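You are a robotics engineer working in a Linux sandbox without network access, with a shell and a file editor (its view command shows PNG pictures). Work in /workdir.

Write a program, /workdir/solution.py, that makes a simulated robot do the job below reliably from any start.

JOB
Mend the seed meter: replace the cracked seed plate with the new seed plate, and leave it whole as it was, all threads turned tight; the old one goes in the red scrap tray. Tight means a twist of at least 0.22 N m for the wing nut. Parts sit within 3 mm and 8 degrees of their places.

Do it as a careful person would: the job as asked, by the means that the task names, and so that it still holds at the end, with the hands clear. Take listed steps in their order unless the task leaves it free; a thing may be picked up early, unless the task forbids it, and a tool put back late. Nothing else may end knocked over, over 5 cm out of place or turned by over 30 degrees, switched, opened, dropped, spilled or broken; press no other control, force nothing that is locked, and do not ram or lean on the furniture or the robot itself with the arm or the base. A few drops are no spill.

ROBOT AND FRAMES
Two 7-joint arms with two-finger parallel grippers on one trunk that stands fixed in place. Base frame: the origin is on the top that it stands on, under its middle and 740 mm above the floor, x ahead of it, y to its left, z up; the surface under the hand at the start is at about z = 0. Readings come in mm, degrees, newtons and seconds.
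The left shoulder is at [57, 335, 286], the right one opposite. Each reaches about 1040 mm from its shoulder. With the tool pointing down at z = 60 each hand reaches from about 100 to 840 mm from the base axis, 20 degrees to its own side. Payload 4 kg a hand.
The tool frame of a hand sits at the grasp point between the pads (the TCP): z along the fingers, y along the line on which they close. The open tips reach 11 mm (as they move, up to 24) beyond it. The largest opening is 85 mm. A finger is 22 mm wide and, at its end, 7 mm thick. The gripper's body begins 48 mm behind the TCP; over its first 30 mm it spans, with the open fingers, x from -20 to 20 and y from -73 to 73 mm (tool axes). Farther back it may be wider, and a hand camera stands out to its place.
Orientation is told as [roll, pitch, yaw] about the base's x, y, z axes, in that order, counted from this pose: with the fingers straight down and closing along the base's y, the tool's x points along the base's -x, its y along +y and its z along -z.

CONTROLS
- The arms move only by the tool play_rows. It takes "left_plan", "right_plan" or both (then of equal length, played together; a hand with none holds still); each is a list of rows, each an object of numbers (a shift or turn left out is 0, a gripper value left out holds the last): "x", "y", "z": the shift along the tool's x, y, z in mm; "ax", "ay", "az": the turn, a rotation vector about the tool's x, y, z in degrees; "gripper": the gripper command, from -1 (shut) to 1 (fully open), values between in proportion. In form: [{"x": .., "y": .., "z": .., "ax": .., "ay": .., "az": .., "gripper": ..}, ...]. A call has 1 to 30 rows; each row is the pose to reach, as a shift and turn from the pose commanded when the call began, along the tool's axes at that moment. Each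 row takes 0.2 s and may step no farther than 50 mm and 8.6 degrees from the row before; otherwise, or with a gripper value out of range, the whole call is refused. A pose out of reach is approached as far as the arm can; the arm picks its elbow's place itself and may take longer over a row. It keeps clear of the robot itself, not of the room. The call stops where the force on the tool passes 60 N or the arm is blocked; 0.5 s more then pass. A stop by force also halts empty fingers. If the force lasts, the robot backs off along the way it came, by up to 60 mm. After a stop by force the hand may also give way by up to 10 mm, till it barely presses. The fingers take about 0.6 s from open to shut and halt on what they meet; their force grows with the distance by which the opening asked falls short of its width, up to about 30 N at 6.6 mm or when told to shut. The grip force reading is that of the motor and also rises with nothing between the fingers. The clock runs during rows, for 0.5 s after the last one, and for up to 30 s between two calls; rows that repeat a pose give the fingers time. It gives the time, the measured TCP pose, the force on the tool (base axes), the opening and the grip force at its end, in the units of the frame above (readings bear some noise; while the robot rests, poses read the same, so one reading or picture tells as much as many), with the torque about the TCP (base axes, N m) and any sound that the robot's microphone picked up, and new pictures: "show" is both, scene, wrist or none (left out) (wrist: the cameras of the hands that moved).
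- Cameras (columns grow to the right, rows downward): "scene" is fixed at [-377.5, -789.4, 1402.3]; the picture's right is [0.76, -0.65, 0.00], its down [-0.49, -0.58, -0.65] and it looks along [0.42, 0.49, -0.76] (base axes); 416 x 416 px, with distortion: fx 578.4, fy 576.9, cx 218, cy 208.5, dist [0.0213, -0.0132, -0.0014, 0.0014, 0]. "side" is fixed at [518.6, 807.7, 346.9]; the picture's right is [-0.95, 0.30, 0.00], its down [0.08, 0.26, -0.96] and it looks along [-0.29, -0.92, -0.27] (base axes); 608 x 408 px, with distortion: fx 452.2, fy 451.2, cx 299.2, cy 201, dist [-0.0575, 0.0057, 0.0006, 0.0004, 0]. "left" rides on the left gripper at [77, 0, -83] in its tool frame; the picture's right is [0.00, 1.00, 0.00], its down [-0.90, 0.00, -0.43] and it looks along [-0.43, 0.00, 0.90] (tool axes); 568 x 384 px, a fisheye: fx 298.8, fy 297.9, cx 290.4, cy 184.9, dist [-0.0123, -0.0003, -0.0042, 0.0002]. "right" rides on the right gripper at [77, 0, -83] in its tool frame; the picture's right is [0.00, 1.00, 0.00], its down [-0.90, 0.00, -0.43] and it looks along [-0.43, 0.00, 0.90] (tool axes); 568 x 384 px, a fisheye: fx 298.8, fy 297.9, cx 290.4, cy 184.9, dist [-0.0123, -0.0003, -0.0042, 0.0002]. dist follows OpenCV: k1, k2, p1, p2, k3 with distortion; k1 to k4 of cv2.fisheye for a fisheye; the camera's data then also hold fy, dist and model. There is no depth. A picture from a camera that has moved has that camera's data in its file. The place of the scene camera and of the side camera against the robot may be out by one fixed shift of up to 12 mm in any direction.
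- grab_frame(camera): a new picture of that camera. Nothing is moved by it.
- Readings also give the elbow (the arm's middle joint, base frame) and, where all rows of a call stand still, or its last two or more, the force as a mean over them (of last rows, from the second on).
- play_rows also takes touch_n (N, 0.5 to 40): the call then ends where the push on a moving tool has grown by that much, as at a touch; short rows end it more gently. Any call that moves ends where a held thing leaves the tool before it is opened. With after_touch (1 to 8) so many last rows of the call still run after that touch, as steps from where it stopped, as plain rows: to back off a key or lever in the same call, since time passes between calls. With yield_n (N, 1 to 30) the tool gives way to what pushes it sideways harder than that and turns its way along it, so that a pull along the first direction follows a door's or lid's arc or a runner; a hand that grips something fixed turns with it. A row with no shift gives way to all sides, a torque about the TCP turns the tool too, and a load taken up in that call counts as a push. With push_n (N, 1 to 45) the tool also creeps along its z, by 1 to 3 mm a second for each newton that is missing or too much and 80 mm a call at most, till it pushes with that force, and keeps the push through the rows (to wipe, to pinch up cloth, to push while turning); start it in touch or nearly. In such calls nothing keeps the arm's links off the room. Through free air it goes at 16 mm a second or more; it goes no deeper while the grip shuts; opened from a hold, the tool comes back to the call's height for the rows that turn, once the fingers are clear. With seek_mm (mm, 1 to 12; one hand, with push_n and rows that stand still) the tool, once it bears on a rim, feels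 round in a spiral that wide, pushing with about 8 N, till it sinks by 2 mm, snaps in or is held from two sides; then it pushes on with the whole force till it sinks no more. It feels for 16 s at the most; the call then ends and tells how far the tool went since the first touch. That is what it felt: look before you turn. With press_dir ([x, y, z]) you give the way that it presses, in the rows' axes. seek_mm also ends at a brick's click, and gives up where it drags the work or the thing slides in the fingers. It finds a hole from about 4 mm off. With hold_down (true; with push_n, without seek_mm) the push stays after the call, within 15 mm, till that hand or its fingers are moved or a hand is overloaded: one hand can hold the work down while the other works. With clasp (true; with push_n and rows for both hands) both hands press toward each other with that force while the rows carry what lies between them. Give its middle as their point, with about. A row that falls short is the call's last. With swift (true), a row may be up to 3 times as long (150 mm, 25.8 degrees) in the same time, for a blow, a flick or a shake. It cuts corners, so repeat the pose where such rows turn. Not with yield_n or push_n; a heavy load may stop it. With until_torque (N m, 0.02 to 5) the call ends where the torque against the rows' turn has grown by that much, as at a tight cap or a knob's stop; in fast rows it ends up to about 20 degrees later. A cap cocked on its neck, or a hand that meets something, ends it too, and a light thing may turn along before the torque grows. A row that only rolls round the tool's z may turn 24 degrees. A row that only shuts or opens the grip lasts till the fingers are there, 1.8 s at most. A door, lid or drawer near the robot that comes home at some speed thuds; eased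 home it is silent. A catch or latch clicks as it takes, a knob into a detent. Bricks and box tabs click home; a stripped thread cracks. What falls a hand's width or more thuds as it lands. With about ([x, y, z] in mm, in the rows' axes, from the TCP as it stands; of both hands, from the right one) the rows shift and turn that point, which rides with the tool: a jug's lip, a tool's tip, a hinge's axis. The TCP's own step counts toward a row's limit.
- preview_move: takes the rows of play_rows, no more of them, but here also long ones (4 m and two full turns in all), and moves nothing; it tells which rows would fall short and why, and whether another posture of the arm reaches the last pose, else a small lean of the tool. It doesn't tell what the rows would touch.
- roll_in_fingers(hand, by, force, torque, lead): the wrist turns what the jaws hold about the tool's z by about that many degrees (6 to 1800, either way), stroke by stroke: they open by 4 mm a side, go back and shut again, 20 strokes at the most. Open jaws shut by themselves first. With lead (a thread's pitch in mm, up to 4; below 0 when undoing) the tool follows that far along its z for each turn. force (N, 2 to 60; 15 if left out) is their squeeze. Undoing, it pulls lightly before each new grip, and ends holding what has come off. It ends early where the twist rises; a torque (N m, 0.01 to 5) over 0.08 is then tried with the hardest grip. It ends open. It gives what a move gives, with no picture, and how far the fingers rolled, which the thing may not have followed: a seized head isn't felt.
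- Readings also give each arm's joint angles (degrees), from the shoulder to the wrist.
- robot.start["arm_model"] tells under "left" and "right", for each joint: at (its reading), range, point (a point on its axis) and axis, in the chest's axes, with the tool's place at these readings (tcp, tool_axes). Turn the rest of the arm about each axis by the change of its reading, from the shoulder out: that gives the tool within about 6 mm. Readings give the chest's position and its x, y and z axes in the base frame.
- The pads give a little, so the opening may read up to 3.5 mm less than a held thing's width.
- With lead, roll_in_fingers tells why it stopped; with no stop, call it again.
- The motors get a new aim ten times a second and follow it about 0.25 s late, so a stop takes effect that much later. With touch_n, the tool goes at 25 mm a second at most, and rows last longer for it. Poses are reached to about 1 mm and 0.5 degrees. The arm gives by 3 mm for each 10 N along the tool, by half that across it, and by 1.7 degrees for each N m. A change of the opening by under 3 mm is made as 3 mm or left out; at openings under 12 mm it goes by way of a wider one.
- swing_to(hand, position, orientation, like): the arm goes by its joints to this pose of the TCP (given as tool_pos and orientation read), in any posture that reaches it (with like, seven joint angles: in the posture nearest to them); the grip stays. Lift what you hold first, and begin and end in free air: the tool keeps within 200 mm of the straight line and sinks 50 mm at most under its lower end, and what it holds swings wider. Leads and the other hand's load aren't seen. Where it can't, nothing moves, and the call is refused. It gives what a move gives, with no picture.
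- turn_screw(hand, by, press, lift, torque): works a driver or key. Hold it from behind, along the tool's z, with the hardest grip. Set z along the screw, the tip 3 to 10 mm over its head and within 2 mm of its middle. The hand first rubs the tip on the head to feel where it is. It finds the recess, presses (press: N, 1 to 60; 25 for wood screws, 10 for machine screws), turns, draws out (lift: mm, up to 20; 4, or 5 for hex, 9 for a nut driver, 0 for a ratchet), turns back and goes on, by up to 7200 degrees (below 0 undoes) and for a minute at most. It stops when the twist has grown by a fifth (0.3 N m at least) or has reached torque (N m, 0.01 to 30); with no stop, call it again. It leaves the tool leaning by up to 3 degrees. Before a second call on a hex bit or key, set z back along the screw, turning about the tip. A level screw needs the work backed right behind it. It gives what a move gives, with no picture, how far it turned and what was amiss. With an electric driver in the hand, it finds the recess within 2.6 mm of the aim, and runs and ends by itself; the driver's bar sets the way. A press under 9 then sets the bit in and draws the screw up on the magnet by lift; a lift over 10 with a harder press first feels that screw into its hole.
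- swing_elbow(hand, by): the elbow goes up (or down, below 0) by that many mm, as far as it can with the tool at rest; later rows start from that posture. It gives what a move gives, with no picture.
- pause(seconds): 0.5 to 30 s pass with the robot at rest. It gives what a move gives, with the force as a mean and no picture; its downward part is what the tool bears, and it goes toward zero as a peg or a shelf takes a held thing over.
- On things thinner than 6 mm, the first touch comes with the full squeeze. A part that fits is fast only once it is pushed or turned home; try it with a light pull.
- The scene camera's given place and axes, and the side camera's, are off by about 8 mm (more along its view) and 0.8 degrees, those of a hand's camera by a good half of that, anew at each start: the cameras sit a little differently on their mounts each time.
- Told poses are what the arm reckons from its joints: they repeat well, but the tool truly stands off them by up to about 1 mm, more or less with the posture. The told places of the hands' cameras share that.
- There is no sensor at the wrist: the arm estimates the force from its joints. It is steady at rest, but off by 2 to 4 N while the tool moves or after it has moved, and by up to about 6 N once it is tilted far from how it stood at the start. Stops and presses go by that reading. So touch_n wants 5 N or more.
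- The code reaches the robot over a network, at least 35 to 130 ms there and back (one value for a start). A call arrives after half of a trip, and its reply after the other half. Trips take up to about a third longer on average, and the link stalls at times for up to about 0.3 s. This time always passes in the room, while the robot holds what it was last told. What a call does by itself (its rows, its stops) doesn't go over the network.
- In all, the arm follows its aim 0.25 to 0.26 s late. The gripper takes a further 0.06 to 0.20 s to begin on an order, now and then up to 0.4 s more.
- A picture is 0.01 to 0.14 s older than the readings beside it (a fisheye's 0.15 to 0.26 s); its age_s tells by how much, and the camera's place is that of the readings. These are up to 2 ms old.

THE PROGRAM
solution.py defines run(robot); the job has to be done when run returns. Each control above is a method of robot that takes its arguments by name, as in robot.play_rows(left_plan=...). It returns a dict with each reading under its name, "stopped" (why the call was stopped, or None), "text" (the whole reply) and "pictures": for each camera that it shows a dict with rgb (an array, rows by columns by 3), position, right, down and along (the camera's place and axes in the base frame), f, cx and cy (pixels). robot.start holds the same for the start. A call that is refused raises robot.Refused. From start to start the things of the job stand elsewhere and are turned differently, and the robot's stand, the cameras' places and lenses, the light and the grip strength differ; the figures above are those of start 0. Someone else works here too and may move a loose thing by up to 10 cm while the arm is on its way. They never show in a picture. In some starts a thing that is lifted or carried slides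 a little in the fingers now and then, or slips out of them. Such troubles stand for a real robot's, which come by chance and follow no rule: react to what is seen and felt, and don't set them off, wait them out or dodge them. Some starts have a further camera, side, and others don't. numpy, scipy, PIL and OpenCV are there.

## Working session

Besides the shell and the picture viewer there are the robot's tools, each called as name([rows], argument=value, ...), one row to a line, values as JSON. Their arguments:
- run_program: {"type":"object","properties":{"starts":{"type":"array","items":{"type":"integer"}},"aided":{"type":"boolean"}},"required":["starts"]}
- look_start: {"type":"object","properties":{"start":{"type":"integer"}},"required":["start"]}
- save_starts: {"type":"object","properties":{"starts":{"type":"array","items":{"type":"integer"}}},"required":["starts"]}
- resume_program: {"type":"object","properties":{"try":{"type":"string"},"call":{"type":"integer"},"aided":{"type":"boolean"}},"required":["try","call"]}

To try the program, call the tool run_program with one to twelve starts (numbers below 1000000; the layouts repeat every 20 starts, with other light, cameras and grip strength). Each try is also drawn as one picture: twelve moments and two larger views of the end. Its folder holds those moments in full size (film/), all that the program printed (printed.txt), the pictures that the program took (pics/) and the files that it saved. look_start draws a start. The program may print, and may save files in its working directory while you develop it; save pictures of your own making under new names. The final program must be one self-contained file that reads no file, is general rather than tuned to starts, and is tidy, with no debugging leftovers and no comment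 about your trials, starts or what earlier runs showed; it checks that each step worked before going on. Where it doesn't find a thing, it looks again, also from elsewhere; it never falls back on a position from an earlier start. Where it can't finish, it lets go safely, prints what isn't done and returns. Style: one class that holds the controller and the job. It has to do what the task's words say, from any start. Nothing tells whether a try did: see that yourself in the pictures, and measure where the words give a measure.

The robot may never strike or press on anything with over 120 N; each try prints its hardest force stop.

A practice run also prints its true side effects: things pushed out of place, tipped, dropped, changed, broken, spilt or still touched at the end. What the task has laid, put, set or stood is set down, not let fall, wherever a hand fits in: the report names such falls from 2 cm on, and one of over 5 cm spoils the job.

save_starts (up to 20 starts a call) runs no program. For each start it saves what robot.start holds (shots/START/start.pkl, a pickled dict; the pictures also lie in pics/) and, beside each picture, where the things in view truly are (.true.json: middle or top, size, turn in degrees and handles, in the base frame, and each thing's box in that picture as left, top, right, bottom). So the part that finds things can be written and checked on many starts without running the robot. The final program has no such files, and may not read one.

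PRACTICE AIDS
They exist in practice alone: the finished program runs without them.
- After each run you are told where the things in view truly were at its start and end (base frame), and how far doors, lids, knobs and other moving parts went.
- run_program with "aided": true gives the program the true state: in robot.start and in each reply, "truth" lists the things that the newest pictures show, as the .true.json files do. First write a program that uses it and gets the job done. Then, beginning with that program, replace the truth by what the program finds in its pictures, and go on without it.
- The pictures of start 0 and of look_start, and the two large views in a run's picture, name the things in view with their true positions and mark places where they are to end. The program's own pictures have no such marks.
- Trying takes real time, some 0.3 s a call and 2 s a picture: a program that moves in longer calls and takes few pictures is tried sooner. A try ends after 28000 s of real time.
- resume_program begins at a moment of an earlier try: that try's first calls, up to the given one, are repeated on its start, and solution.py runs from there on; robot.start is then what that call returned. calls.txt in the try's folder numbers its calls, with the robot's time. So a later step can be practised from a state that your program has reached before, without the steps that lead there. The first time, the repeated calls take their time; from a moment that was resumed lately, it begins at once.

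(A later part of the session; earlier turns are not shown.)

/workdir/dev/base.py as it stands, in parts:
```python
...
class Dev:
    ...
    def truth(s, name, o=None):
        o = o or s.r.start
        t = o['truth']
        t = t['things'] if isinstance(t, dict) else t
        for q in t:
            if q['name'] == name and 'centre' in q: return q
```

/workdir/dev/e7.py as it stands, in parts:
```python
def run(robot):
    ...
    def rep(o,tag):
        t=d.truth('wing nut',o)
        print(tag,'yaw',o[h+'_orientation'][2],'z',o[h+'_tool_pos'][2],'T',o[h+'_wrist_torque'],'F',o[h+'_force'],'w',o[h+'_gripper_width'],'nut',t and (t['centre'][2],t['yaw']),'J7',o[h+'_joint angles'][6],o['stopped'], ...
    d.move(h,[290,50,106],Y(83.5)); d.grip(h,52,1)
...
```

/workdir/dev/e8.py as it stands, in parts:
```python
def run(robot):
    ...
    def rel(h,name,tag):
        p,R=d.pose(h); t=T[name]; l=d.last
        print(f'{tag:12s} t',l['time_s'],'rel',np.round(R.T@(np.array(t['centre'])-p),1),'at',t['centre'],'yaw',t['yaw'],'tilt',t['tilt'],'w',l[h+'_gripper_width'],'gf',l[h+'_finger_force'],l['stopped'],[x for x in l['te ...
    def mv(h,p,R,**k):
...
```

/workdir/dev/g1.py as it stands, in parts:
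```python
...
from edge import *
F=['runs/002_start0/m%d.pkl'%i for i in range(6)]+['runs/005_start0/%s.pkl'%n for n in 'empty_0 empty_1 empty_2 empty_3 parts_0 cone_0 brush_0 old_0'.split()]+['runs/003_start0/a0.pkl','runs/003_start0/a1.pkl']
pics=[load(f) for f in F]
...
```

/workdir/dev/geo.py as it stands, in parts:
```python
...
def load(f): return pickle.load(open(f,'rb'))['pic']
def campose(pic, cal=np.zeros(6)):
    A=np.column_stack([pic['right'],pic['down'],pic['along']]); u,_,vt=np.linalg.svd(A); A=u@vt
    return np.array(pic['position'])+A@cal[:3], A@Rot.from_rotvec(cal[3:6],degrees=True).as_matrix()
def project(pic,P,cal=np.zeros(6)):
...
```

View /workdir/v/a.png

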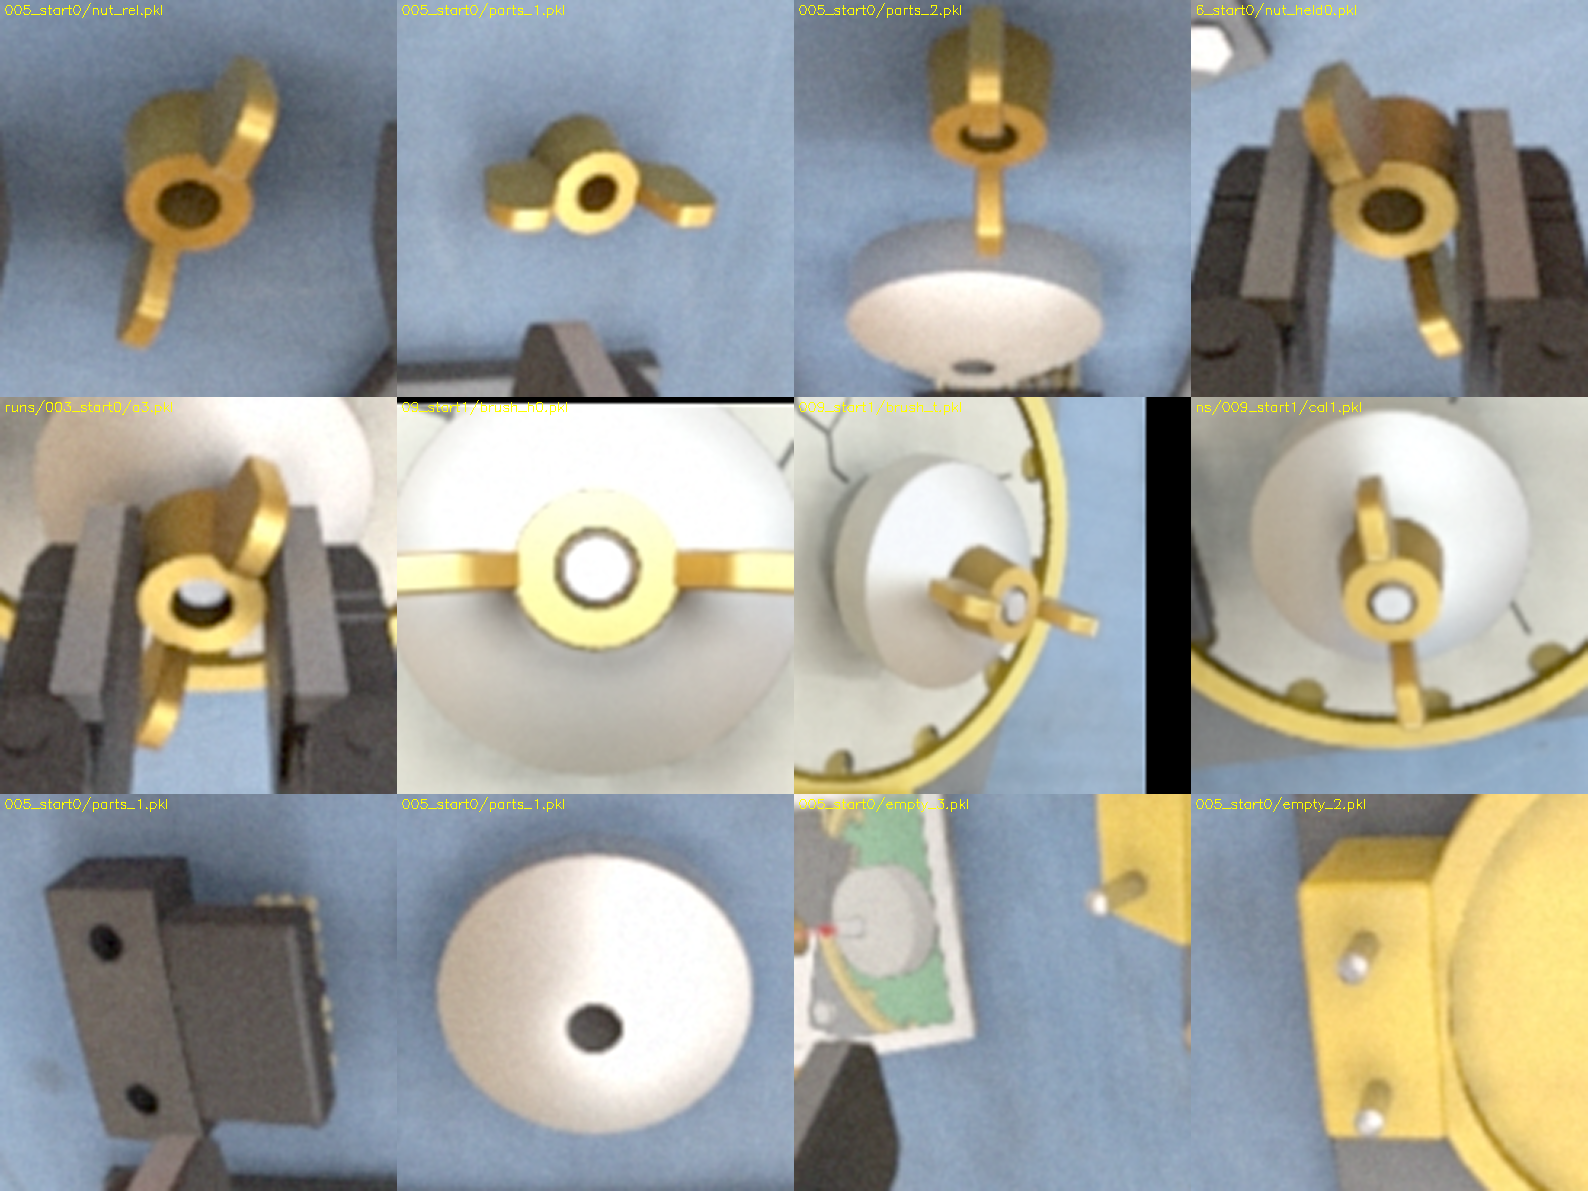

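View /workdir/v/b.png

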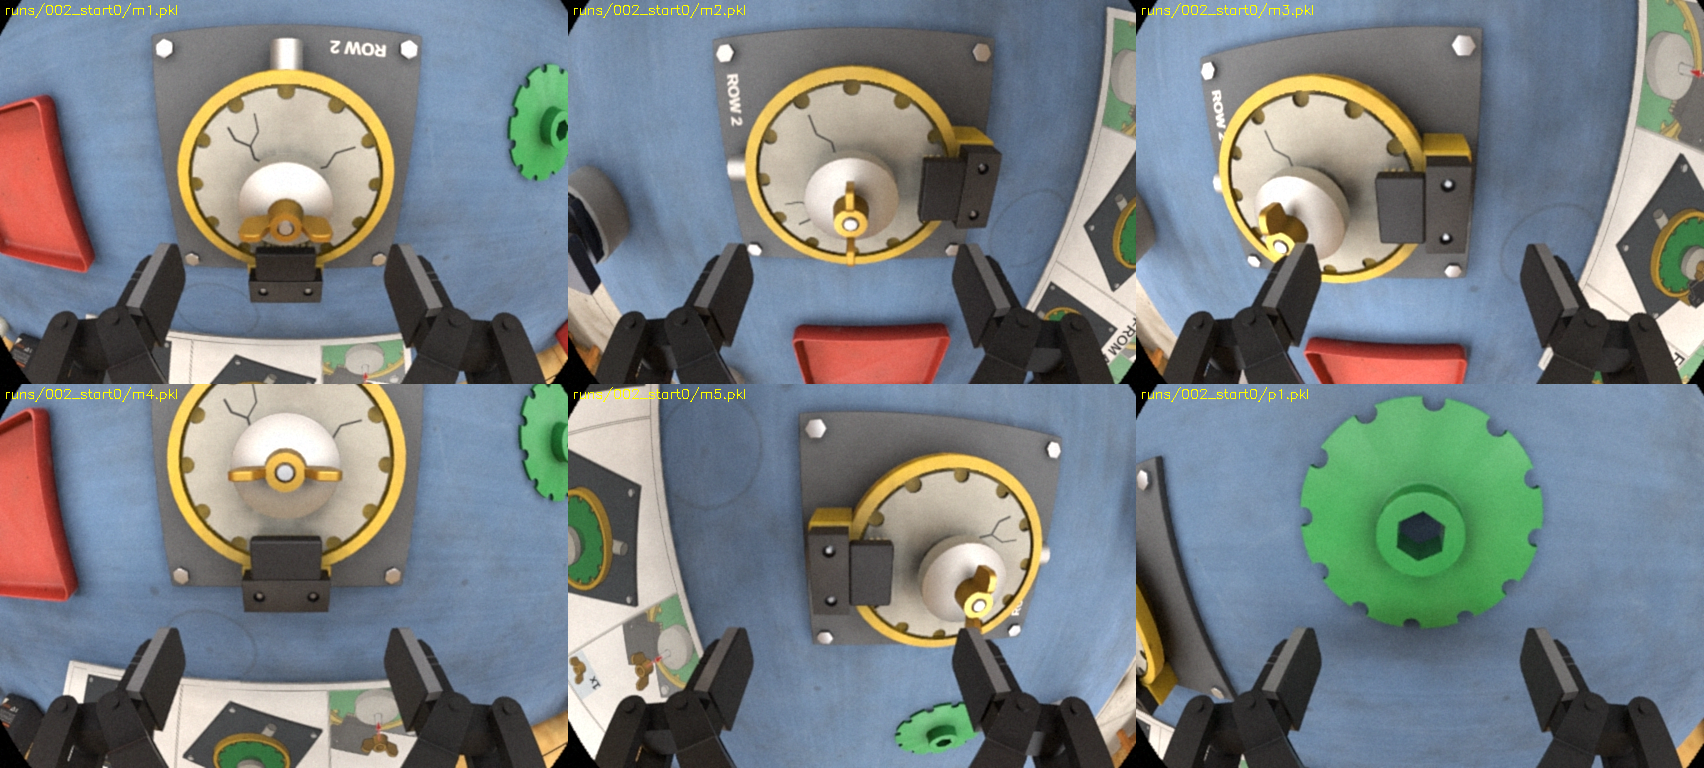

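```bash
mkdir -p /workdir/src; cd /workdir; cat > src/a_geometry.py <<'E'
"""Mends the seed meter: takes it apart, swaps the seed plate and builds it up again.

Lengths are in mm, angles in degrees, and poses are 4 x 4 matrices in the base frame.
"""
import itertools
import math
from types import SimpleNamespace

import cv2
import numpy as np
from scipy.spatial import ConvexHull
from scipy.spatial.transform import Rotation


# ---------------------------------------------------------------- poses

def shift(x=0.0, y=0.0, z=0.0):
    pose = np.eye(4)
    pose[:3, 3] = x, y, z
    return pose


def turn(x=0.0, y=0.0, z=0.0):
    """The pose that turns by a rotation vector."""
    pose = np.eye(4)
    pose[:3, :3] = cv2.Rodrigues(np.radians([x, y, z]))[0]
    return pose


def motion(step):
    """The pose for a shift and a rotation vector."""
    return shift(*step[:3]) @ turn(*step[3:])


def inverse(pose):
    return np.linalg.inv(pose)


def between(start, end):
    """The shift and rotation vector from one pose to another, in the axes of the first."""
    step = inverse(start) @ end
    return np.r_[step[:3, 3], Rotation.from_matrix(step[:3, :3]).as_rotvec(degrees=True)]


def nudged(pose, step, axes=np.eye(4)):
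    """The pose shifted, and turned about its own origin, along the given axes."""
    frame = axes.copy()
    frame[:3, 3] = pose[:3, 3]
    return frame @ motion(step) @ inverse(frame) @ pose


def at_height(pose, z):
    return shift(z=z - pose[2, 3]) @ pose


def carried(pose, points):
    return points @ pose[:3, :3].T + pose[:3, 3]


def unit(vectors):
    return vectors / (np.linalg.norm(vectors, axis=-1, keepdims=True) + 1e-12)


def wrapped(angle, period=360.0):
    return (angle + period / 2) % period - period / 2


def yaw_of(pose):
    return math.degrees(math.atan2(pose[1, 0] - pose[0, 1], pose[0, 0] + pose[1, 1]))


def tilt_of(pose):
    return math.degrees(math.acos(np.clip(pose[2, 2], -1, 1)))


def tool_pose(position, yaw=0.0, pitch=0.0):
    """A tool pose with the fingers down, leaning by pitch about the line on which they close."""
    return shift(*position) @ turn(z=yaw) @ turn(y=180 + pitch)


# ---------------------------------------------------------------- shapes

def circle(radius, corners=32, centre=(0.0, 0.0)):
    angles = np.arange(corners) * 2 * np.pi / corners
    return radius * np.c_[np.cos(angles), np.sin(angles)] + centre


def rectangle(x0, x1, y0, y1):
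    return np.array([[x0, y0], [x1, y0], [x1, y1], [x0, y1]], float)


def loft(*layers, kind='solid', pose=np.eye(4), spacing=2.0):
    """A piece of a shape, from (outline, z) layers.

    Its edges are rows of point, tangent, the normals of the two faces that meet there and a
    flag for the rim of a hole. A 'solid' has edges and hides what is behind it, a 'shell' or
    a 'hole' only has edges, and a 'filler' only hides.
    """
    rings = np.array([carried(pose, np.c_[outline, np.full(len(outline), z)]) for outline, z in layers])
    onward = np.roll(rings, -1, axis=1)
    sides = unit(np.cross((onward - rings)[:-1], np.diff(rings, axis=0))) * (-1 if kind == 'hole' else 1)
    cap = np.broadcast_to(pose[:3, 2], rings[:1].shape)
    faces = np.concatenate([-cap, sides, cap])
    lines = np.concatenate([
        np.concatenate([rings, onward, faces[:-1], faces[1:]], axis=2),
        np.concatenate([rings[:-1], rings[1:], np.roll(sides, 1, axis=1), sides], axis=2),
    ][:1 if kind == 'hole' else 2]).reshape(-1, 12)
    spans = lines[:, 3:6] - lines[:, :3]
    counts = np.maximum(1, np.round(np.linalg.norm(spans, axis=1) / spacing)).astype(int)
    line = np.repeat(np.arange(len(lines)), counts)
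    share = np.concatenate([(np.arange(count) + 0.5) / count for count in counts])
    edges = np.c_[lines[line, :3] + share[:, None] * spans[line], unit(spans)[line], lines[line, 6:],
                  np.full(len(line), kind == 'hole')]
    points = rings.reshape(-1, 3)
    hulls = [np.unique(ConvexHull(points).equations.round(4), axis=0)] if kind in ('solid', 'filler') else []
    return SimpleNamespace(edges=edges[:0 if kind == 'filler' else None], hulls=hulls, points=points)


def prism(outline, z0, z1, **options):
    return loft((outline, z0), (outline, z1), **options)


def joined(*pieces):
    return SimpleNamespace(edges=np.vstack([piece.edges for piece in pieces]),
                           hulls=[hull for piece in pieces for hull in piece.hulls],
                           points=np.vstack([piece.points for piece in pieces]))


def first_hit(shape, pose, origin, targets, shrink=0.0):
    """Where the rays from origin enter the shape, as shares of the way to their targets."""
    back = inverse(pose)
    origin, targets = carried(back, origin), carried(back, targets)
    nearest = np.full(len(targets), np.inf)
    for hull in shape.hulls:
        start = hull[:, :3] @ origin + hull[:, 3] + shrink
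        fall = (origin - targets) @ hull[:, :3].T + 1e-9
        share = start / fall
        enter = np.where(fall > 0, share, -np.inf).max(axis=1)
        leave = np.where(fall < 0, share, np.inf).min(axis=1)
        nearest = np.minimum(nearest, np.where((enter < leave) & (leave > 0), enter, np.inf))
    return nearest


def gap_to(shape, pose, points):
    """How far at least the nearest of the points is from the shape."""
    points = carried(inverse(pose), points)
    return min((points @ hull[:, :3].T + hull[:, 3]).max(axis=1).min() for hull in shape.hulls)


E
cat > src/c_vision.py <<'E'
# ---------------------------------------------------------------- pictures

def make_view(picture, tool, fingers):
    """A hand camera's picture, made ready for matching edges."""
    rgb = picture['rgb'].astype(np.float32)
    tone = cv2.GaussianBlur(np.sqrt(rgb * 255), (0, 0), 0.6)
    dx, dy = (cv2.Sobel(tone, cv2.CV_32F, *order) / 8 for order in ((1, 0), (0, 1)))
    energy = (dx * dx + dy * dy).sum(axis=2)
    grain = max(2.0, 2.5 * math.sqrt(np.median(energy)))
    lines = np.dstack([(dx * dx - dy * dy).sum(axis=2), (2 * dx * dy).sum(axis=2)])
    told = shift(*picture['position'])
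    axes = np.column_stack([picture['right'], picture['down'], picture['along']])
    told[:3, :3] = Rotation.from_matrix(axes).as_matrix()
    return SimpleNamespace(
        rgb=cv2.GaussianBlur(rgb, (0, 0), 0.8), tone=tone, grain=grain,
        lines=lines / (energy + 4 * grain ** 2)[..., None], told=told, eye=told, tool=tool, fingers=fingers,
        focal=np.array([picture['f'], picture['fy']]), centre=np.array([picture['cx'], picture['cy']]),
        bend=np.r_[np.asarray(picture['dist'])[::-1], 1.0])


def mounted(view, mount):
    """The view with the camera's true seat on the hand."""
    return SimpleNamespace(**{**vars(view), 'eye': view.told @ mount})


def project(view, points):
    local = (points - view.eye[:3, 3]) @ view.eye[:3, :3]
    radius = np.hypot(local[..., 0], local[..., 1]) + 1e-9
    angle = np.minimum(np.arctan2(radius, local[..., 2]), 1.5)
    scale = angle * np.polyval(view.bend, angle ** 2) / radius
    return local[..., :2] * scale[..., None] * view.focal + view.centre


def in_frame(view, pixels, margin=3):
    height, width = view.rgb.shape[:2]
    inside = ((pixels >= margin) & (pixels < [width - 1 - margin, height - 1 - margin])).all(axis=-1)
    return inside & (np.linalg.norm((pixels - view.centre) / view.focal, axis=-1) < 1.02)


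def sample(image, pixels, how=cv2.INTER_LINEAR):
    """The image at a two-dimensional array of pixels."""
    return cv2.remap(image, pixels.astype(np.float32), None, how, borderMode=cv2.BORDER_REPLICATE)


def seen_edges(view, shape, pose, others=()):
    """The shape's edges that the view should show, and which of them stand out."""
    eye = view.eye[:3, 3]
    edges = shape.edges
    sight = unit(carried(inverse(pose), eye) - edges[:, :3])
    first, second = (edges[:, 6:9] * sight).sum(axis=1), (edges[:, 9:12] * sight).sum(axis=1)
    outline = (first > 0) != (second > 0)
    crease = (np.minimum(first, second) > 0.15) & ((edges[:, 6:9] * edges[:, 9:12]).sum(axis=1) < 0.75)
    keep = (outline | crease) & (abs((edges[:, 3:6] * sight).sum(axis=1)) < 0.95)
    edges, outline, sight = edges[keep], outline[keep], sight[keep]
    outward = unit(np.cross(edges[:, 3:6], sight))
    outward *= np.sign((outward * (edges[:, 6:9] + edges[:, 9:12])).sum(axis=1, keepdims=True))
    points, beside = carried(pose, edges[:, :3]), carried(pose, edges[:, :3] + outward)
    keep = in_frame(view, project(view, points)) & (first_hit(shape, pose, eye, points, 0.2) > 0.998)
    keep &= np.isinf(first_hit(view.fingers, view.tool, eye, beside))
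    for other, place in others:
        keep &= first_hit(other, place, eye, points, 0.3) > 0.995
    bold = (outline & np.isinf(first_hit(shape, pose, eye, beside))) | (edges[:, 12] > 0)
    return edges[keep], bold[keep]


def edge_pixels(view, edges, pose):
    """Where the edges lie in the picture, and their normals there."""
    pixels = project(view, carried(pose, edges[:, :3]))
    along = unit(project(view, carried(pose, edges[:, :3] + 0.1 * edges[:, 3:6])) - pixels)
    return pixels, along[:, ::-1] * [1, -1]


def match_edges(view, pixels, normals, reach):
    """The best step in colour across each edge within reach: its offset, and how clear it is."""
    offsets = np.arange(-reach - 1, reach + 1.01, 0.5)
    across = pixels[:, None] + offsets[:, None] * normals[:, None]
    along = (normals[:, ::-1] * [1, -1])[:, None]
    colours = sum(sample(view.tone, across + k * along, cv2.INTER_CUBIC) for k in (-1, 0, 1)) / 3
    steps, offsets = np.linalg.norm(colours[:, 2:] - colours[:, :-2], axis=2), offsets[1:-1]
    peaks = (steps[:, 1:-1] >= steps[:, :-2]) & (steps[:, 1:-1] > steps[:, 2:])
    merit = peaks * np.sqrt(steps[:, 1:-1]) * np.exp(-0.5 * (offsets[1:-1] / reach) ** 2)
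    best, row = merit.argmax(axis=1) + 1, np.arange(len(pixels))
    before, step, after = steps[row, best - 1], steps[row, best], steps[row, best + 1]
    finer = np.clip(0.25 * (before - after) / np.minimum(before - 2 * step + after, -1e-6), -0.25, 0.25)
    return offsets[best] + finer, peaks[row, best - 1] * np.clip((step / view.grain - 0.7) / 2, 0, 1)


def fit_edges(scene_at, spread, reaches=(5, 4, 3, 2, 1.5, 1.5)):
    """Finds the numbers, near zero within their spread, at which a model's edges meet those seen.

    scene_at(numbers) lists (view, shape, pose, others). Also gives the share of the bold edges met.
    """
    spread = np.asarray(spread, float)
    numbers, share = np.zeros(len(spread)), 0.0
    for reach in reaches:
        found = []
        for view, shape, pose, others in scene_at(numbers):
            edges, bold = seen_edges(view, shape, pose, others)
            pixels, normals = edge_pixels(view, edges, pose)
            offsets, clear = match_edges(view, pixels, normals, reach) if len(edges) else np.zeros((2, 0))
            found.append((edges[:, :3], pixels + offsets[:, None] * normals, normals, clear, bold))
        _, targets, normals, clear, bold = map(np.concatenate, zip(*found))
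        if bold.sum() < 15:
            return numbers, 0.0

        def misses(trial):
            pixels = [project(view, carried(pose, seen[0]))
                      for (view, _, pose, _), seen in zip(scene_at(trial), found)]
            return ((np.vstack(pixels) - targets) * normals).sum(axis=1)

        miss = misses(numbers)
        slopes = np.column_stack([(misses(numbers + step) - miss) / 0.01 for step in 0.01 * np.eye(len(spread))])
        step = np.zeros(len(spread))
        for scale in np.geomspace(reach, reach / 4, 6):
            weights = clear * np.where(bold, 1.0, 0.4) / (1 + ((miss + slopes @ step) / scale) ** 2)
            step = -np.linalg.solve(slopes.T @ (weights[:, None] * slopes) + np.diag(spread ** -2.0),
                                    slopes.T @ (weights * miss) + numbers * spread ** -2.0)
        numbers = numbers + step
        share = float(np.mean(((abs(miss + slopes @ step) < 0.7) & (clear > 0.2))[bold]))
    return numbers, share


E
cat > dev/lib.py <<'E'
import pickle,glob,sys,time
def source(*names): return ''.join(open(f'/workdir/src/{n}.py').read() for n in names)
exec(source('a_geometry','c_vision'),globals())
def finger_shape(width):
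    tip=float(np.interp(width,[0,17,36,52,70,85],[24.5,24.5,23.6,21,16.5,11]))
    return joined(*[loft((rectangle(-11.5,11.5,a,b),tip-38),(rectangle(-11.5,11.5,a,c) if s>0 else rectangle(-11.5,11.5,c,b),tip+.5),kind='filler') for s,a,b,c in ((1,width/2,width/2+16,width/2+8),(-1,-width/2-16,-width/2,-width/2-8))])
def lview(f,mount=np.eye(4),hand=None):
    d=pickle.load(open(f,'rb')); st=d['state']; pic=d['pic']
    h=hand or min(('left','right'),key=lambda h: np.linalg.norm(np.array(st[h+'_tool_pos'])-pic['position']))
    T=shift(*st[h+'_tool_pos']); T[:3,:3]=Rotation.from_euler('xyz',st[h+'_orientation'],degrees=True).as_matrix()@np.diag([-1,1,-1.])
    v=mounted(make_view(pic,T,finger_shape(st[h+'_gripper_width'])),mount); v.raw=pic['rgb']; v.name=f; v.hand=h; v.width=st[h+'_gripper_width']
    v.truth={t['name']:t for t in (d.get('truth') or []) if 'centre' in t}
    return v
def overlay(view,shape,pose,others=(),size=400,pad=10,gamma=.7):
    e,b=seen_edges(view,shape,pose,others); uv=project(view,carried(pose,e[:,:3])); al=project(view,carried(pose,shape.points))
    lo=np.clip(al.min(0)-pad,0,[540,360]).astype(int); hi=np.maximum(np.minimum(al.max(0)+pad,[568,384]).astype(int),lo+20)
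    sc=size/max(hi-lo); im=np.ascontiguousarray(view.raw[lo[1]:hi[1],lo[0]:hi[0],::-1]); im=(255*(im/255.)**gamma).astype(np.uint8)
    im=cv2.resize(im,None,fx=sc,fy=sc,interpolation=cv2.INTER_CUBIC)
    for p,k in zip(uv,b): cv2.circle(im,tuple(np.round(((p-lo+.5)*sc-.5)*16).astype(int).tolist()),18,(255,0,255) if k else (255,255,0),-1,cv2.LINE_AA,4)
    cv2.putText(im,getattr(view,'name','')[-26:],(2,12),0,.4,(0,255,255),1)
    return im
def tile(ims,cols,out):
    H=max(i.shape[0] for i in ims);W=max(i.shape[1] for i in ims)
    ims=[cv2.copyMakeBorder(i,0,H-i.shape[0],0,W-i.shape[1],0) for i in ims]
    while len(ims)%cols: ims.append(np.zeros_like(ims[0]))
    cv2.imwrite(out,np.vstack([np.hstack(ims[i:i+cols]) for i in range(0,len(ims),cols)]))
np.set_printoptions(precision=2,suppress=True,linewidth=200)
E
python3 - <<'E'
import pickle,glob
for f in sorted(glob.glob('/workdir/runs/00[2-8]*/*.pkl')):
    d=pickle.load(open(f,'rb')); st=d['state']
    print(f[14:],st['left_tool_pos'],st['left_orientation'],st['left_gripper_width'],[(t['name'][-5:],t['centre'],t['yaw'],t['tilt']) for t in d['truth'] or [] if t['name'] in ('wing nut','hub cone','cut-off brush')][:0])
E
```

```text
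002_start0/leaf0.pkl [449.0, 306.1, 342.8] [0.1, 0.0, 0.0] 85.1 []
002_start0/leaf1.pkl [448.9, 306.1, 343.0] [0.2, -0.1, 0.0] 85.1 []
002_start0/leaf2.pkl [448.9, 306.1, 342.9] [0.1, 0.0, 0.0] 85.1 []
002_start0/leafl0.pkl [489.9, 100.6, 290.1] [0.1, -24.7, 0.2] 85.1 []
002_start0/leafl1.pkl [430.2, 100.1, 189.1] [0.0, -25.6, -0.3] 85.1 []
002_start0/m0.pkl [290.3, 50.3, 200.9] [0.0, -0.2, -0.2] 85.1 []
002_start0/m1.pkl [288.8, 49.4, 129.5] [0.3, 0.4, 0.3] 85.1 []
002_start0/m2.pkl [291.1, 50.5, 131.0] [-0.1, -0.6, -90.0] 85.1 []
002_start0/m3.pkl [354.0, 49.8, 109.0] [-0.1, 0.3, -90.0] 85.1 []
002_start0/m4.pkl [353.6, 49.5, 130.8] [0.0, -0.5, -0.1] 85.1 []
002_start0/m5.pkl [354.1, 50.5, 130.2] [0.4, 0.0, 90.1] 85.1 []
002_start0/p0.pkl [243.0, 304.3, 149.8] [-0.3, -0.3, -0.1] 85.1 []
002_start0/p1.pkl [280.1, 304.3, 59.1] [0.2, 0.2, 0.2] 85.1 []
003_start0/a0.pkl [290.7, 50.1, 140.2] [0.1, 0.3, 89.6] 85.1 []
003_start0/a1.pkl [289.4, 50.3, 105.8] [-0.1, -0.2, 90.0] 40.0 []
003_start0/a2.pkl [290.1, 50.2, 106.2] [-0.1, -0.2, 90.0] 18.4 []
003_start0/a3.pkl [290.3, 49.8, 110.7] [0.0, 0.2, 90.0] 16.8 []
004_start0/a3.pkl [291.5, 49.9, 120.7] [0.1, 0.2, 112.2] 16.8 []
004_start0/a4.pkl [290.3, 49.7, 146.1] [0.1, 0.3, 112.3] 16.8 []
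005_start0/brush_0.pkl [368.0, 50.2, 128.6] [-0.1, 0.0, 0.0] 75.2 []
005_start0/brush_1.pkl [368.0, 49.5, 67.1] [0.0, 0.0, 0.0] 75.2 []
005_start0/brush_2.pkl [368.0, 49.5, 67.2] [0.0, 0.0, 0.0] 52.0 []
005_start0/brush_held.pkl [367.7, 50.4, 110.3] [-0.1, 0.0, 0.0] 52.0 []
005_start0/brush_rel.pkl [368.1, -89.3, 24.7] [0.0, 0.0, 0.0] 74.8 []
005_start0/brush_t0.pkl [367.7, -91.6, 90.3] [0.0, 0.0, 0.0] 74.8 []
005_start0/cone_0.pkl [290.4, 50.2, 149.9] [0.0, 0.2, -0.1] 75.2 []
005_start0/cone_1.pkl [289.7, 49.7, 75.6] [0.2, 0.0, -0.2] 75.2 []
005_start0/cone_2.pkl [289.7, 49.9, 75.6] [0.3, 0.0, -0.2] 52.0 []
005_start0/cone_held.pkl [289.6, 49.5, 141.0] [0.0, -0.1, 0.2] 52.0 []
005_start0/cone_rel.pkl [289.2, -95.8, 20.6] [0.0, 0.1, 0.2] 75.2 []
005_start0/cone_t0.pkl [290.2, -94.2, 90.3] [-0.1, 0.1, 0.2] 75.2 []
005_start0/empty_0.pkl [289.4, 50.2, 141.3] [0.3, 0.1, 0.0] 85.1 []
005_start0/empty_1.pkl [367.3, 50.3, 110.0] [-0.1, 0.2, 0.0] 84.9 []
005_start0/empty_2.pkl [329.9, 49.3, 130.1] [-0.3, 0.0, 90.2] 84.9 []
005_start0/empty_3.pkl [289.3, 50.5, 110.3] [-40.0, -0.2, 90.2] 84.9 []
005_start0/nut_held.pkl [290.4, 49.7, 145.2] [0.0, 0.0, 22.8] 16.8 []
005_start0/nut_rel.pkl [219.6, -91.2, 28.3] [-0.1, 0.0, 22.5] 50.4 []
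005_start0/nut_t0.pkl [220.0, -89.9, 70.4] [-0.1, 0.0, 22.5] 50.4 []
005_start0/old_0.pkl [289.8, 50.0, 140.6] [0.2, 0.3, 0.0] 60.0 []
005_start0/old_1.pkl [290.5, 50.5, 67.1] [-0.1, 0.0, 0.0] 60.0 []
005_start0/old_2.pkl [290.3, 50.5, 67.4] [0.0, -0.2, 0.1] 33.6 []
005_start0/old_held.pkl [290.0, 49.0, 139.5] [0.1, -0.2, 0.1] 33.6 []
005_start0/old_t0.pkl [310.5, -239.9, 150.2] [-0.2, 0.0, 0.0] 85.1 []
005_start0/parts_0.pkl [290.1, -90.4, 129.6] [0.0, -0.1, 90.1] 85.1 []
005_start0/parts_1.pkl [291.2, -90.0, 70.4] [0.0, 0.1, 90.1] 84.9 []
005_start0/parts_2.pkl [219.8, -89.2, 59.1] [0.2, -29.9, 0.0] 84.9 []
006_start0/brush_held0.pkl [367.6, -90.5, 100.2] [-0.2, 0.0, 0.0] 52.0 []
006_start0/brush_held1.pkl [368.5, 50.3, 92.3] [0.3, 0.0, 0.0] 52.0 []
006_start0/brush_in.pkl [367.8, 48.9, 130.4] [0.2, 0.0, 0.0] 74.8 []
006_start0/brush_t1.pkl [367.2, -92.0, 89.2] [-0.2, 0.0, 0.0] 74.8 []
006_start0/cone_held0.pkl [289.6, -95.6, 129.8] [-0.1, 0.0, -0.4] 52.0 []
006_start0/cone_held1.pkl [290.0, 50.3, 126.5] [0.1, 0.0, 0.0] 52.0 []
006_start0/cone_in.pkl [289.4, 50.0, 140.1] [0.1, 0.0, 0.0] 75.2 []
006_start0/cone_t1.pkl [290.0, -95.7, 100.5] [-0.4, 0.1, 0.1] 74.8 []
006_start0/new_0.pkl [399.8, 519.5, 303.6] [0.3, 0.0, 0.0] 84.9 []
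006_start0/new_1.pkl [399.8, 519.5, 303.6] [0.3, 0.0, 0.0] 84.9 []
006_start0/new_2.pkl [399.8, 519.5, 303.6] [0.3, 0.0, 0.0] 84.9 []
006_start0/new_held0.pkl [399.8, 519.5, 303.6] [0.3, 0.0, 0.0] 84.9 []
006_start0/new_held1.pkl [399.8, 519.5, 303.6] [0.3, 0.0, 0.0] 84.9 []
006_start0/new_held2.pkl [399.8, 519.5, 303.6] [0.3, 0.0, 0.0] 84.9 []
006_start0/new_in.pkl [399.8, 519.5, 303.6] [0.3, 0.0, 0.0] 84.9 []
006_start0/new_rel.pkl [399.8, 519.5, 303.6] [0.3, 0.0, 0.0] 84.9 []
006_start0/nut_held0.pkl [218.2, -91.4, 129.7] [-0.1, 0.0, 157.4] 16.8 []
006_start0/nut_held1.pkl [290.1, 50.1, 128.1] [0.2, 0.0, -179.9] 16.8 []
006_start0/nut_t1.pkl [218.5, -90.9, 80.2] [-0.2, 0.2, 157.3] 45.3 []
007_start0/nut_on.pkl [290.2, 50.1, 112.5] [0.2, 0.0, -180.0] 16.8 []
008_start0/end.pkl [289.9, 50.1, 105.9] [-0.1, 0.2, -114.6] 18.9 []
008_start0/end0.pkl [290.1, 49.9, 104.9] [-0.2, 0.1, 83.7] 17.2 []
008_start0/end1.pkl [290.2, 50.0, 105.5] [-0.1, 0.0, 85.0] 18.4 []
```

```bash
cd /workdir; cat > dev/dims.py <<'E'
import sys; sys.path.insert(0,'dev')
from lib import *
def meter(d):
    g=SimpleNamespace(**d)
    pins=[loft((circle(g.pr,12,(g.px,y)),g.zk),(circle(g.pr,12,(g.px,y)),g.pz1),(circle(g.pr2,12,(g.px,y)),g.pz2)) for y in (-g.py,g.py)]
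    return joined(prism(rectangle(-g.bx,g.bx,-g.by,g.by),0,g.bz,spacing=4),prism(circle(g.Ro,96),g.bz,g.zt,kind='shell',spacing=5),prism(circle(g.Ri,96),36,g.zt,kind='hole',spacing=5),
      prism(circle(g.Ro,32),g.bz,36,kind='filler'),prism(rectangle(63,g.kx,-g.ky,g.ky),g.bz,g.zk),*pins,prism(circle(g.hr,6),36,g.hz),prism(circle(g.sr,16),g.hz,g.sz))
def plate(d):
    g=SimpleNamespace(**d); pts=[]
    half=math.degrees(math.acos((g.R**2+g.nc**2-g.nr**2)/(2*g.R*g.nc)))
    e=np.array([g.R*math.cos(math.radians(half))-g.nc,g.R*math.sin(math.radians(half))]); b=math.atan2(e[1],e[0])
    arc=np.linspace(-b,b-2*np.pi,8); notch=np.c_[g.nc+g.nr*np.cos(arc),g.nr*np.sin(arc)]
    a=np.radians(np.linspace(half,30-half,7)[1:-1]); one=np.vstack([notch,g.R*np.c_[np.cos(a),np.sin(a)]])
    out=np.vstack([one@turn(z=30*k+g.na)[:2,:2].T for k in range(12)])
    return joined(prism(out,0,g.t,kind='shell',spacing=5),prism(circle(g.R,48),0,g.t,kind='filler'),prism(circle(g.br,32),g.t,22,spacing=3),prism(circle(g.bh,6),0,22,kind='hole'))
def cone(d):
    g=SimpleNamespace(**d)
    return joined(loft((circle(g.cr,48),0),(circle(g.cr,48),g.cz),(circle(g.ct,48),g.cz2)),prism(circle(g.cb,24),0,g.cz2,kind='hole'))
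def nut(d):
    g=SimpleNamespace(**d)
    w=np.array([[7,g.w0],[g.w1x,g.w1z],[g.w2x,g.w2z],[g.w3x,g.w3z],[g.w4x,g.w4z],[7,g.w5]])
    return joined(loft((circle(g.n0,32),0),(circle(g.n1,32),g.nz)),prism(circle(g.nb,24),0,g.nz,kind='hole'),*[prism(w,-g.wt,g.wt,pose=turn(z=a)@turn(x=90),spacing=1.2) for a in (0,180)])
def brush(d):
    g=SimpleNamespace(**d)
    return joined(prism(rectangle(g.b0,g.b1,-g.bw,g.bw),0,g.bt),prism(rectangle(g.t0,g.b0+1,-g.tw,g.tw),g.tz0,g.tz1),*[prism(circle(g.hb,16,(g.hx,y)),0,g.bt,kind='hole') for y in (-g.hy,g.hy)])
D=dict(bx=100,by=95,bz=10,Ro=70,Ri=62.4,zt=44.5,kx=90,ky=28,zk=45,px=78,py=16,pr=2.6,pr2=1.5,pz1=55,pz2=58,hr=9,hz=55,sr=4,sz=95,
  R=60,nc=58,nr=5.5,na=0,t=5,br=19,bh=11.5, cr=26,cz=9,ct=5,cz2=20,cb=4.4,
  n0=9,n1=8.2,nz=16,nb=4.1,wt=2,w0=4,w1x=18,w1z=10,w2x=22,w2z=17,w3x=20,w3z=22,w4x=14,w4z=22,w5=14,
  b0=-10,b1=10,bw=26,bt=15,t0=-36,tw=20,tz0=3,tz1=12,hb=3.2,hx=0,hy=16)
B=dict(meter=meter,plate=plate,cone=cone,nut=nut,brush=brush)
def bundle(x0,sig,scene,reaches=(5,4,3,2,1.5,1.5,1.5)):
    names=list(x0); v0=np.array([x0[k] for k in names],float); sg=np.array([sig[k] for k in names]); v=v0.copy()
    for reach in reaches:
        F=[]
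        for view,shape,pose,others in scene(dict(zip(names,v))):
            sh=SimpleNamespace(edges=np.c_[shape.edges,np.arange(len(shape.edges))],hulls=shape.hulls)
            e,bold=seen_edges(view,sh,pose,others); px,n=edge_pixels(view,e,pose)
            off,cl=match_edges(view,px,n,reach) if len(e) else np.zeros((2,0))
            F.append((e[:,13].astype(int),px+off[:,None]*n,n,cl,bold,len(shape.edges)))
        _,tg,n,cl,bold=map(np.concatenate,list(zip(*F))[:5])
        def miss(v):
            S=scene(dict(zip(names,v)))
            if any(len(s[1].edges)!=f[5] for s,f in zip(S,F)): return None
            return ((np.vstack([project(w,carried(p,s.edges[f[0],:3])) for (w,s,p,_),f in zip(S,F)])-tg)*n).sum(1)
        m=miss(v); J=[]
        for e in np.eye(len(v)):
            for h in (1e-3,-1e-3,1e-5):
                r=miss(v+h*e)
                if r is not None: break
            J.append((r-m)/h if r is not None else 0*m)
        J=np.array(J).T; st=np.zeros(len(v))
        for sc in np.geomspace(reach,reach/4,6):
            w=cl*np.where(bold,1,.4)/(1+((m+J@st)/sc)**2)
            st=-np.linalg.solve(J.T@(w[:,None]*J)+np.diag(sg**-2.),J.T@(w*m)+(v-v0)*sg**-2.)
        v=v+st+1e-4*np.random.randn(len(v)); print(reach,len(m),np.median(abs(m+J@st)[cl>.2]).round(3),flush=True)
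    return dict(zip(names,v))
if __name__=='__main__':
    seat=dict(plate=shift(z=36),cone=shift(z=58),nut=shift(z=78)@turn(z=90),brush=shift(78,0,45))
    ALL='plate cone nut brush'.split()
    P=[(f'runs/002_start0/m{i}.pkl',ALL,[]) for i in range(6)]+[('runs/003_start0/a0.pkl',ALL,[])]
    R='runs/005_start0/%s.pkl'
    P+=[(R%'cone_0',['plate','cone','brush'],['nut']),(R%'cone_1',['plate','cone','brush'],[]),(R%'brush_0',['plate','brush'],['cone']),(R%'brush_1',['plate','brush'],[]),(R%'old_0',['plate'],['nut','cone','brush']),(R%'old_1',['plate'],[]),
        (R%'empty_0',[],[]),(R%'empty_1',[],['brush']),(R%'empty_2',[],[]),(R%'empty_3',[],[]),(R%'parts_0',[],['nut','cone','brush']),(R%'parts_1',[],['nut','cone','brush']),(R%'parts_2',[],['nut','cone']),(R%'nut_rel',None,['nut']),(R%'nut_t0',None,['nut']),(R%'cone_t0',None,['nut','cone']),(R%'cone_rel',None,['cone']),(R%'brush_t0',None,['brush','cone']),(R%'brush_rel',None,['brush']),('runs/002_start0/p1.pkl',None,['plate']),('runs/002_start0/p0.pkl',None,['plate'])]
    V=[lview(f) for f,_,_ in P]
    T=V[18].truth; print({k:(t['centre'],t['yaw'],t['tilt']) for k,t in T.items()}, V[-1].truth['seed plate'])
    x0=dict(D); sig={k:1.5 for k in D}
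    x0.update(c0=1.75,c1=-1.66,c2=-1.44,c3=-.44,c4=.46,c5=-.09,mx=290,my=50,myaw=0,brz=45,brp=0,brx=78,nux=218.5,nuy=-91,nua=0,cox=289.5,coy=-95.5,bux=367.7,buy=-90,buz=0,bup=3,bua=0,plx=243,ply=304,pla=V[-1].truth['seed plate']['yaw']+90,pa=0)
    for k in x0: sig.setdefault(k,3)
    sig.update(mx=.2,my=.2,brx=.01)
    for i in range(len(V)):
        for a in 'xyz': x0[f'd{a}{i}']=0; sig[f'd{a}{i}']=.12
    try: x0.update(pickle.load(open('dev/dims.pk','rb')))
    except FileNotFoundError: pass
    cache={}
    def scene(x):
        key=tuple(x[k] for k in D)
        if key not in cache:
            if len(cache)>3: cache.pop(list(cache)[1])
            cache[key]={k:f({k:x[k] for k in D}) for k,f in B.items()}
        S=cache[key]; mount=motion([x[f'c{i}'] for i in range(6)]); M=shift(x['mx'],x['my'])@turn(z=x['myaw'])
        seat['brush']=shift(x['brx'],0,x['brz'])@turn(y=x['brp']); seat['plate']=shift(z=36)@turn(z=x['pa'])
        loose=dict(nut=shift(x['nux'],x['nuy'])@turn(z=x['nua']),cone=shift(x['cox'],x['coy']),brush=shift(x['bux'],x['buy'],x['buz'])@turn(z=x['bua'])@turn(y=x['bup']),plate=shift(x['plx'],x['ply'])@turn(z=x['pla']))
        out=[]
        for i,(v,(f,on,off)) in enumerate(zip(V,P)):
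            w=mounted(v,mount); w.eye=shift(x[f'dx{i}'],x[f'dy{i}'],x[f'dz{i}'])@w.eye
            items=([] if on is None else [(S['meter'],M)]+[(S[k],M@seat[k]) for k in on])+[(S[k],loose[k]) for k in off]
            for j,(s,p) in enumerate(items): out.append((w,s,p,items[:j]+items[j+1:]))
        return out
    x=bundle(x0,sig,scene,eval(sys.argv[1])) if len(sys.argv)>1 else x0
    pickle.dump(x,open('dev/dims.pk','wb'))
    print({k:round(float(a),2) for k,a in x.items() if not (k[0]=='d' and k[1] in 'xyz')})
    print(np.array([[x[f'd{a}{i}'] for i in range(len(V))] for a in 'xyz']))
    sc=scene(x); S=cache[tuple(x[k] for k in D)]
    pick=lambda part,names:[overlay(w,s,p,o) for w,s,p,o in sc if s is S[part] and any(w.name.endswith('/'+n+'.pkl') for n in names)]
    tile(pick('nut',['m1','m5','parts_1','parts_2','nut_rel'])+pick('brush',['m3','m4','parts_1','brush_rel'])+pick('cone',['parts_2','cone_rel'])+pick('plate',['p1','old_1'])+pick('meter',['empty_1','empty_3','m1']),4,'v/a.png')
E
time python3 dev/dims.py "(5,4,3,3,2,2)"
```

```text
{'seed plate': ([243.0, 304.0, 11.0], 145.0, 0), 'cut-off brush': ([355.0, -90.0, 8.0], -90.0, 3), 'hub cone': ([290.0, -96.0, 10.0], -90.0, 0), 'wing nut': ([219.0, -91.0, 11.0], 0.0, 0), 'cracked seed plate': ([309.0, -240.0, 15.0], -90.0, 0), 'red scrap tray': ([310.0, -240.0, 13.0], -90.0, 0), 'leaflet': ([601.0, -11.0, 133.0], -91.0, 0), 'oil bottle': ([665.0, -450.0, 109.0], -84.0, 0), 'squeeze bottle': ([642.0, -570.0, 86.0], -71.0, 0)} {'name': 'seed plate', 'centre': [243.0, 304.0, 11.0], 'size': [120.0, 120.0, 22.0], 'yaw': 145.0, 'tilt': 0, 'foot_top_z': [0.0, 22.0]}
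5 19806 0.487
4 19595 0.346
3 19560 0.317
3 19735 0.309
2 19786 0.291
2 19806 0.289
{'bx': 100.05, 'by': 94.76, 'bz': 7.33, 'Ro': 69.99, 'Ri': 62.38, 'zt': 41.5, 'kx': 89.31, 'ky': 27.64, 'zk': 43.7, 'px': 77.04, 'py': 16.05, 'pr': 2.79, 'pr2': 0.9, 'pz1': 54.43, 'pz2': 57.59, 'hr': 10.45, 'hz': 54.33, 'sr': 3.18, 'sz': 91.83, 'R': 60.11, 'nc': 58.06, 'nr': 5.0, 'na': -0.01, 't': 4.89, 'br': 18.8, 'bh': 11.11, 'cr': 25.87, 'cz': 11.88, 'ct': 5.0, 'cz2': 19.9, 'cb': 4.22, 'n0': 9.26, 'n1': 8.13, 'nz': 12.72, 'nb': 3.8, 'wt': 1.86, 'w0': 1.97, 'w1x': 19.69, 'w1z': 6.55, 'w2x': 21.82, 'w2z': 17.67, 'w3x': 20.68, 'w3z': 20.51, 'w4x': 12.61, 'w4z': 21.78, 'w5': 11.06, 'b0': -11.64, 'b1': 9.92, 'bw': 25.77, 'bt': 15.24, 't0': -37.23, 'tw': 20.55, 'tz0': 8.82, 'tz1': 9.38, 'hb': 2.06, 'hx': -2.16, 'hy': 15.85, 'c0': 1.89, 'c1': -3.44, 'c2': 2.3, 'c3': -0.44, 'c4': 0.38, 'c5': 0.02, 'mx': 290.09, 'my': 50.48, 'myaw': -0.02, 'brz': 44.36, 'brp': -0.65, 'brx': 78.0, 'nux': 219.61, 'nuy': -90.75, 'nua': -0.46, 'cox': 289.65, 'coy': -95.29, 'bux': 368.3, 'buy': -89.1, 'buz': 1.12, 'bup': 2.48, 'bua': -0.16, 'plx': 242.51, 'ply': 305.07, 'pla': 234.74, 'pa': 0.06}
[[ 0.   -0.17  0.18 -0.5  -0.02 -0.02 -0.14  0.52  0.06  0.15  0.14  0.29 -0.   -0.11 -0.04 -0.15 -0.32 -0.05  0.18 -0.09 -0.01 -0.06 -0.07  0.05  0.01  0.15 -0.15  0.15]
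 [ 0.17  0.24  0.03  0.4   0.07 -0.13  0.06 -0.23 -0.09 -0.06 -0.31 -0.47  0.17 -0.09  0.08 -0.   -0.28  0.28 -0.12  0.01 -0.11 -0.05  0.12  0.02  0.13 -0.01  0.07 -0.07]
 [ 0.1  -0.32  0.11  0.15 -0.04 -0.02 -0.01  0.34 -0.05  0.17 -0.09  0.31 -0.13 -0.2  -0.08  0.12 -0.42  0.17 -0.25 -0.23 -0.07 -0.04  0.02 -0.11  0.06 -0.01  0.02  0.1 ]]
real	0m12.670s
user	0m13.490s
sys	0m0.524s
```

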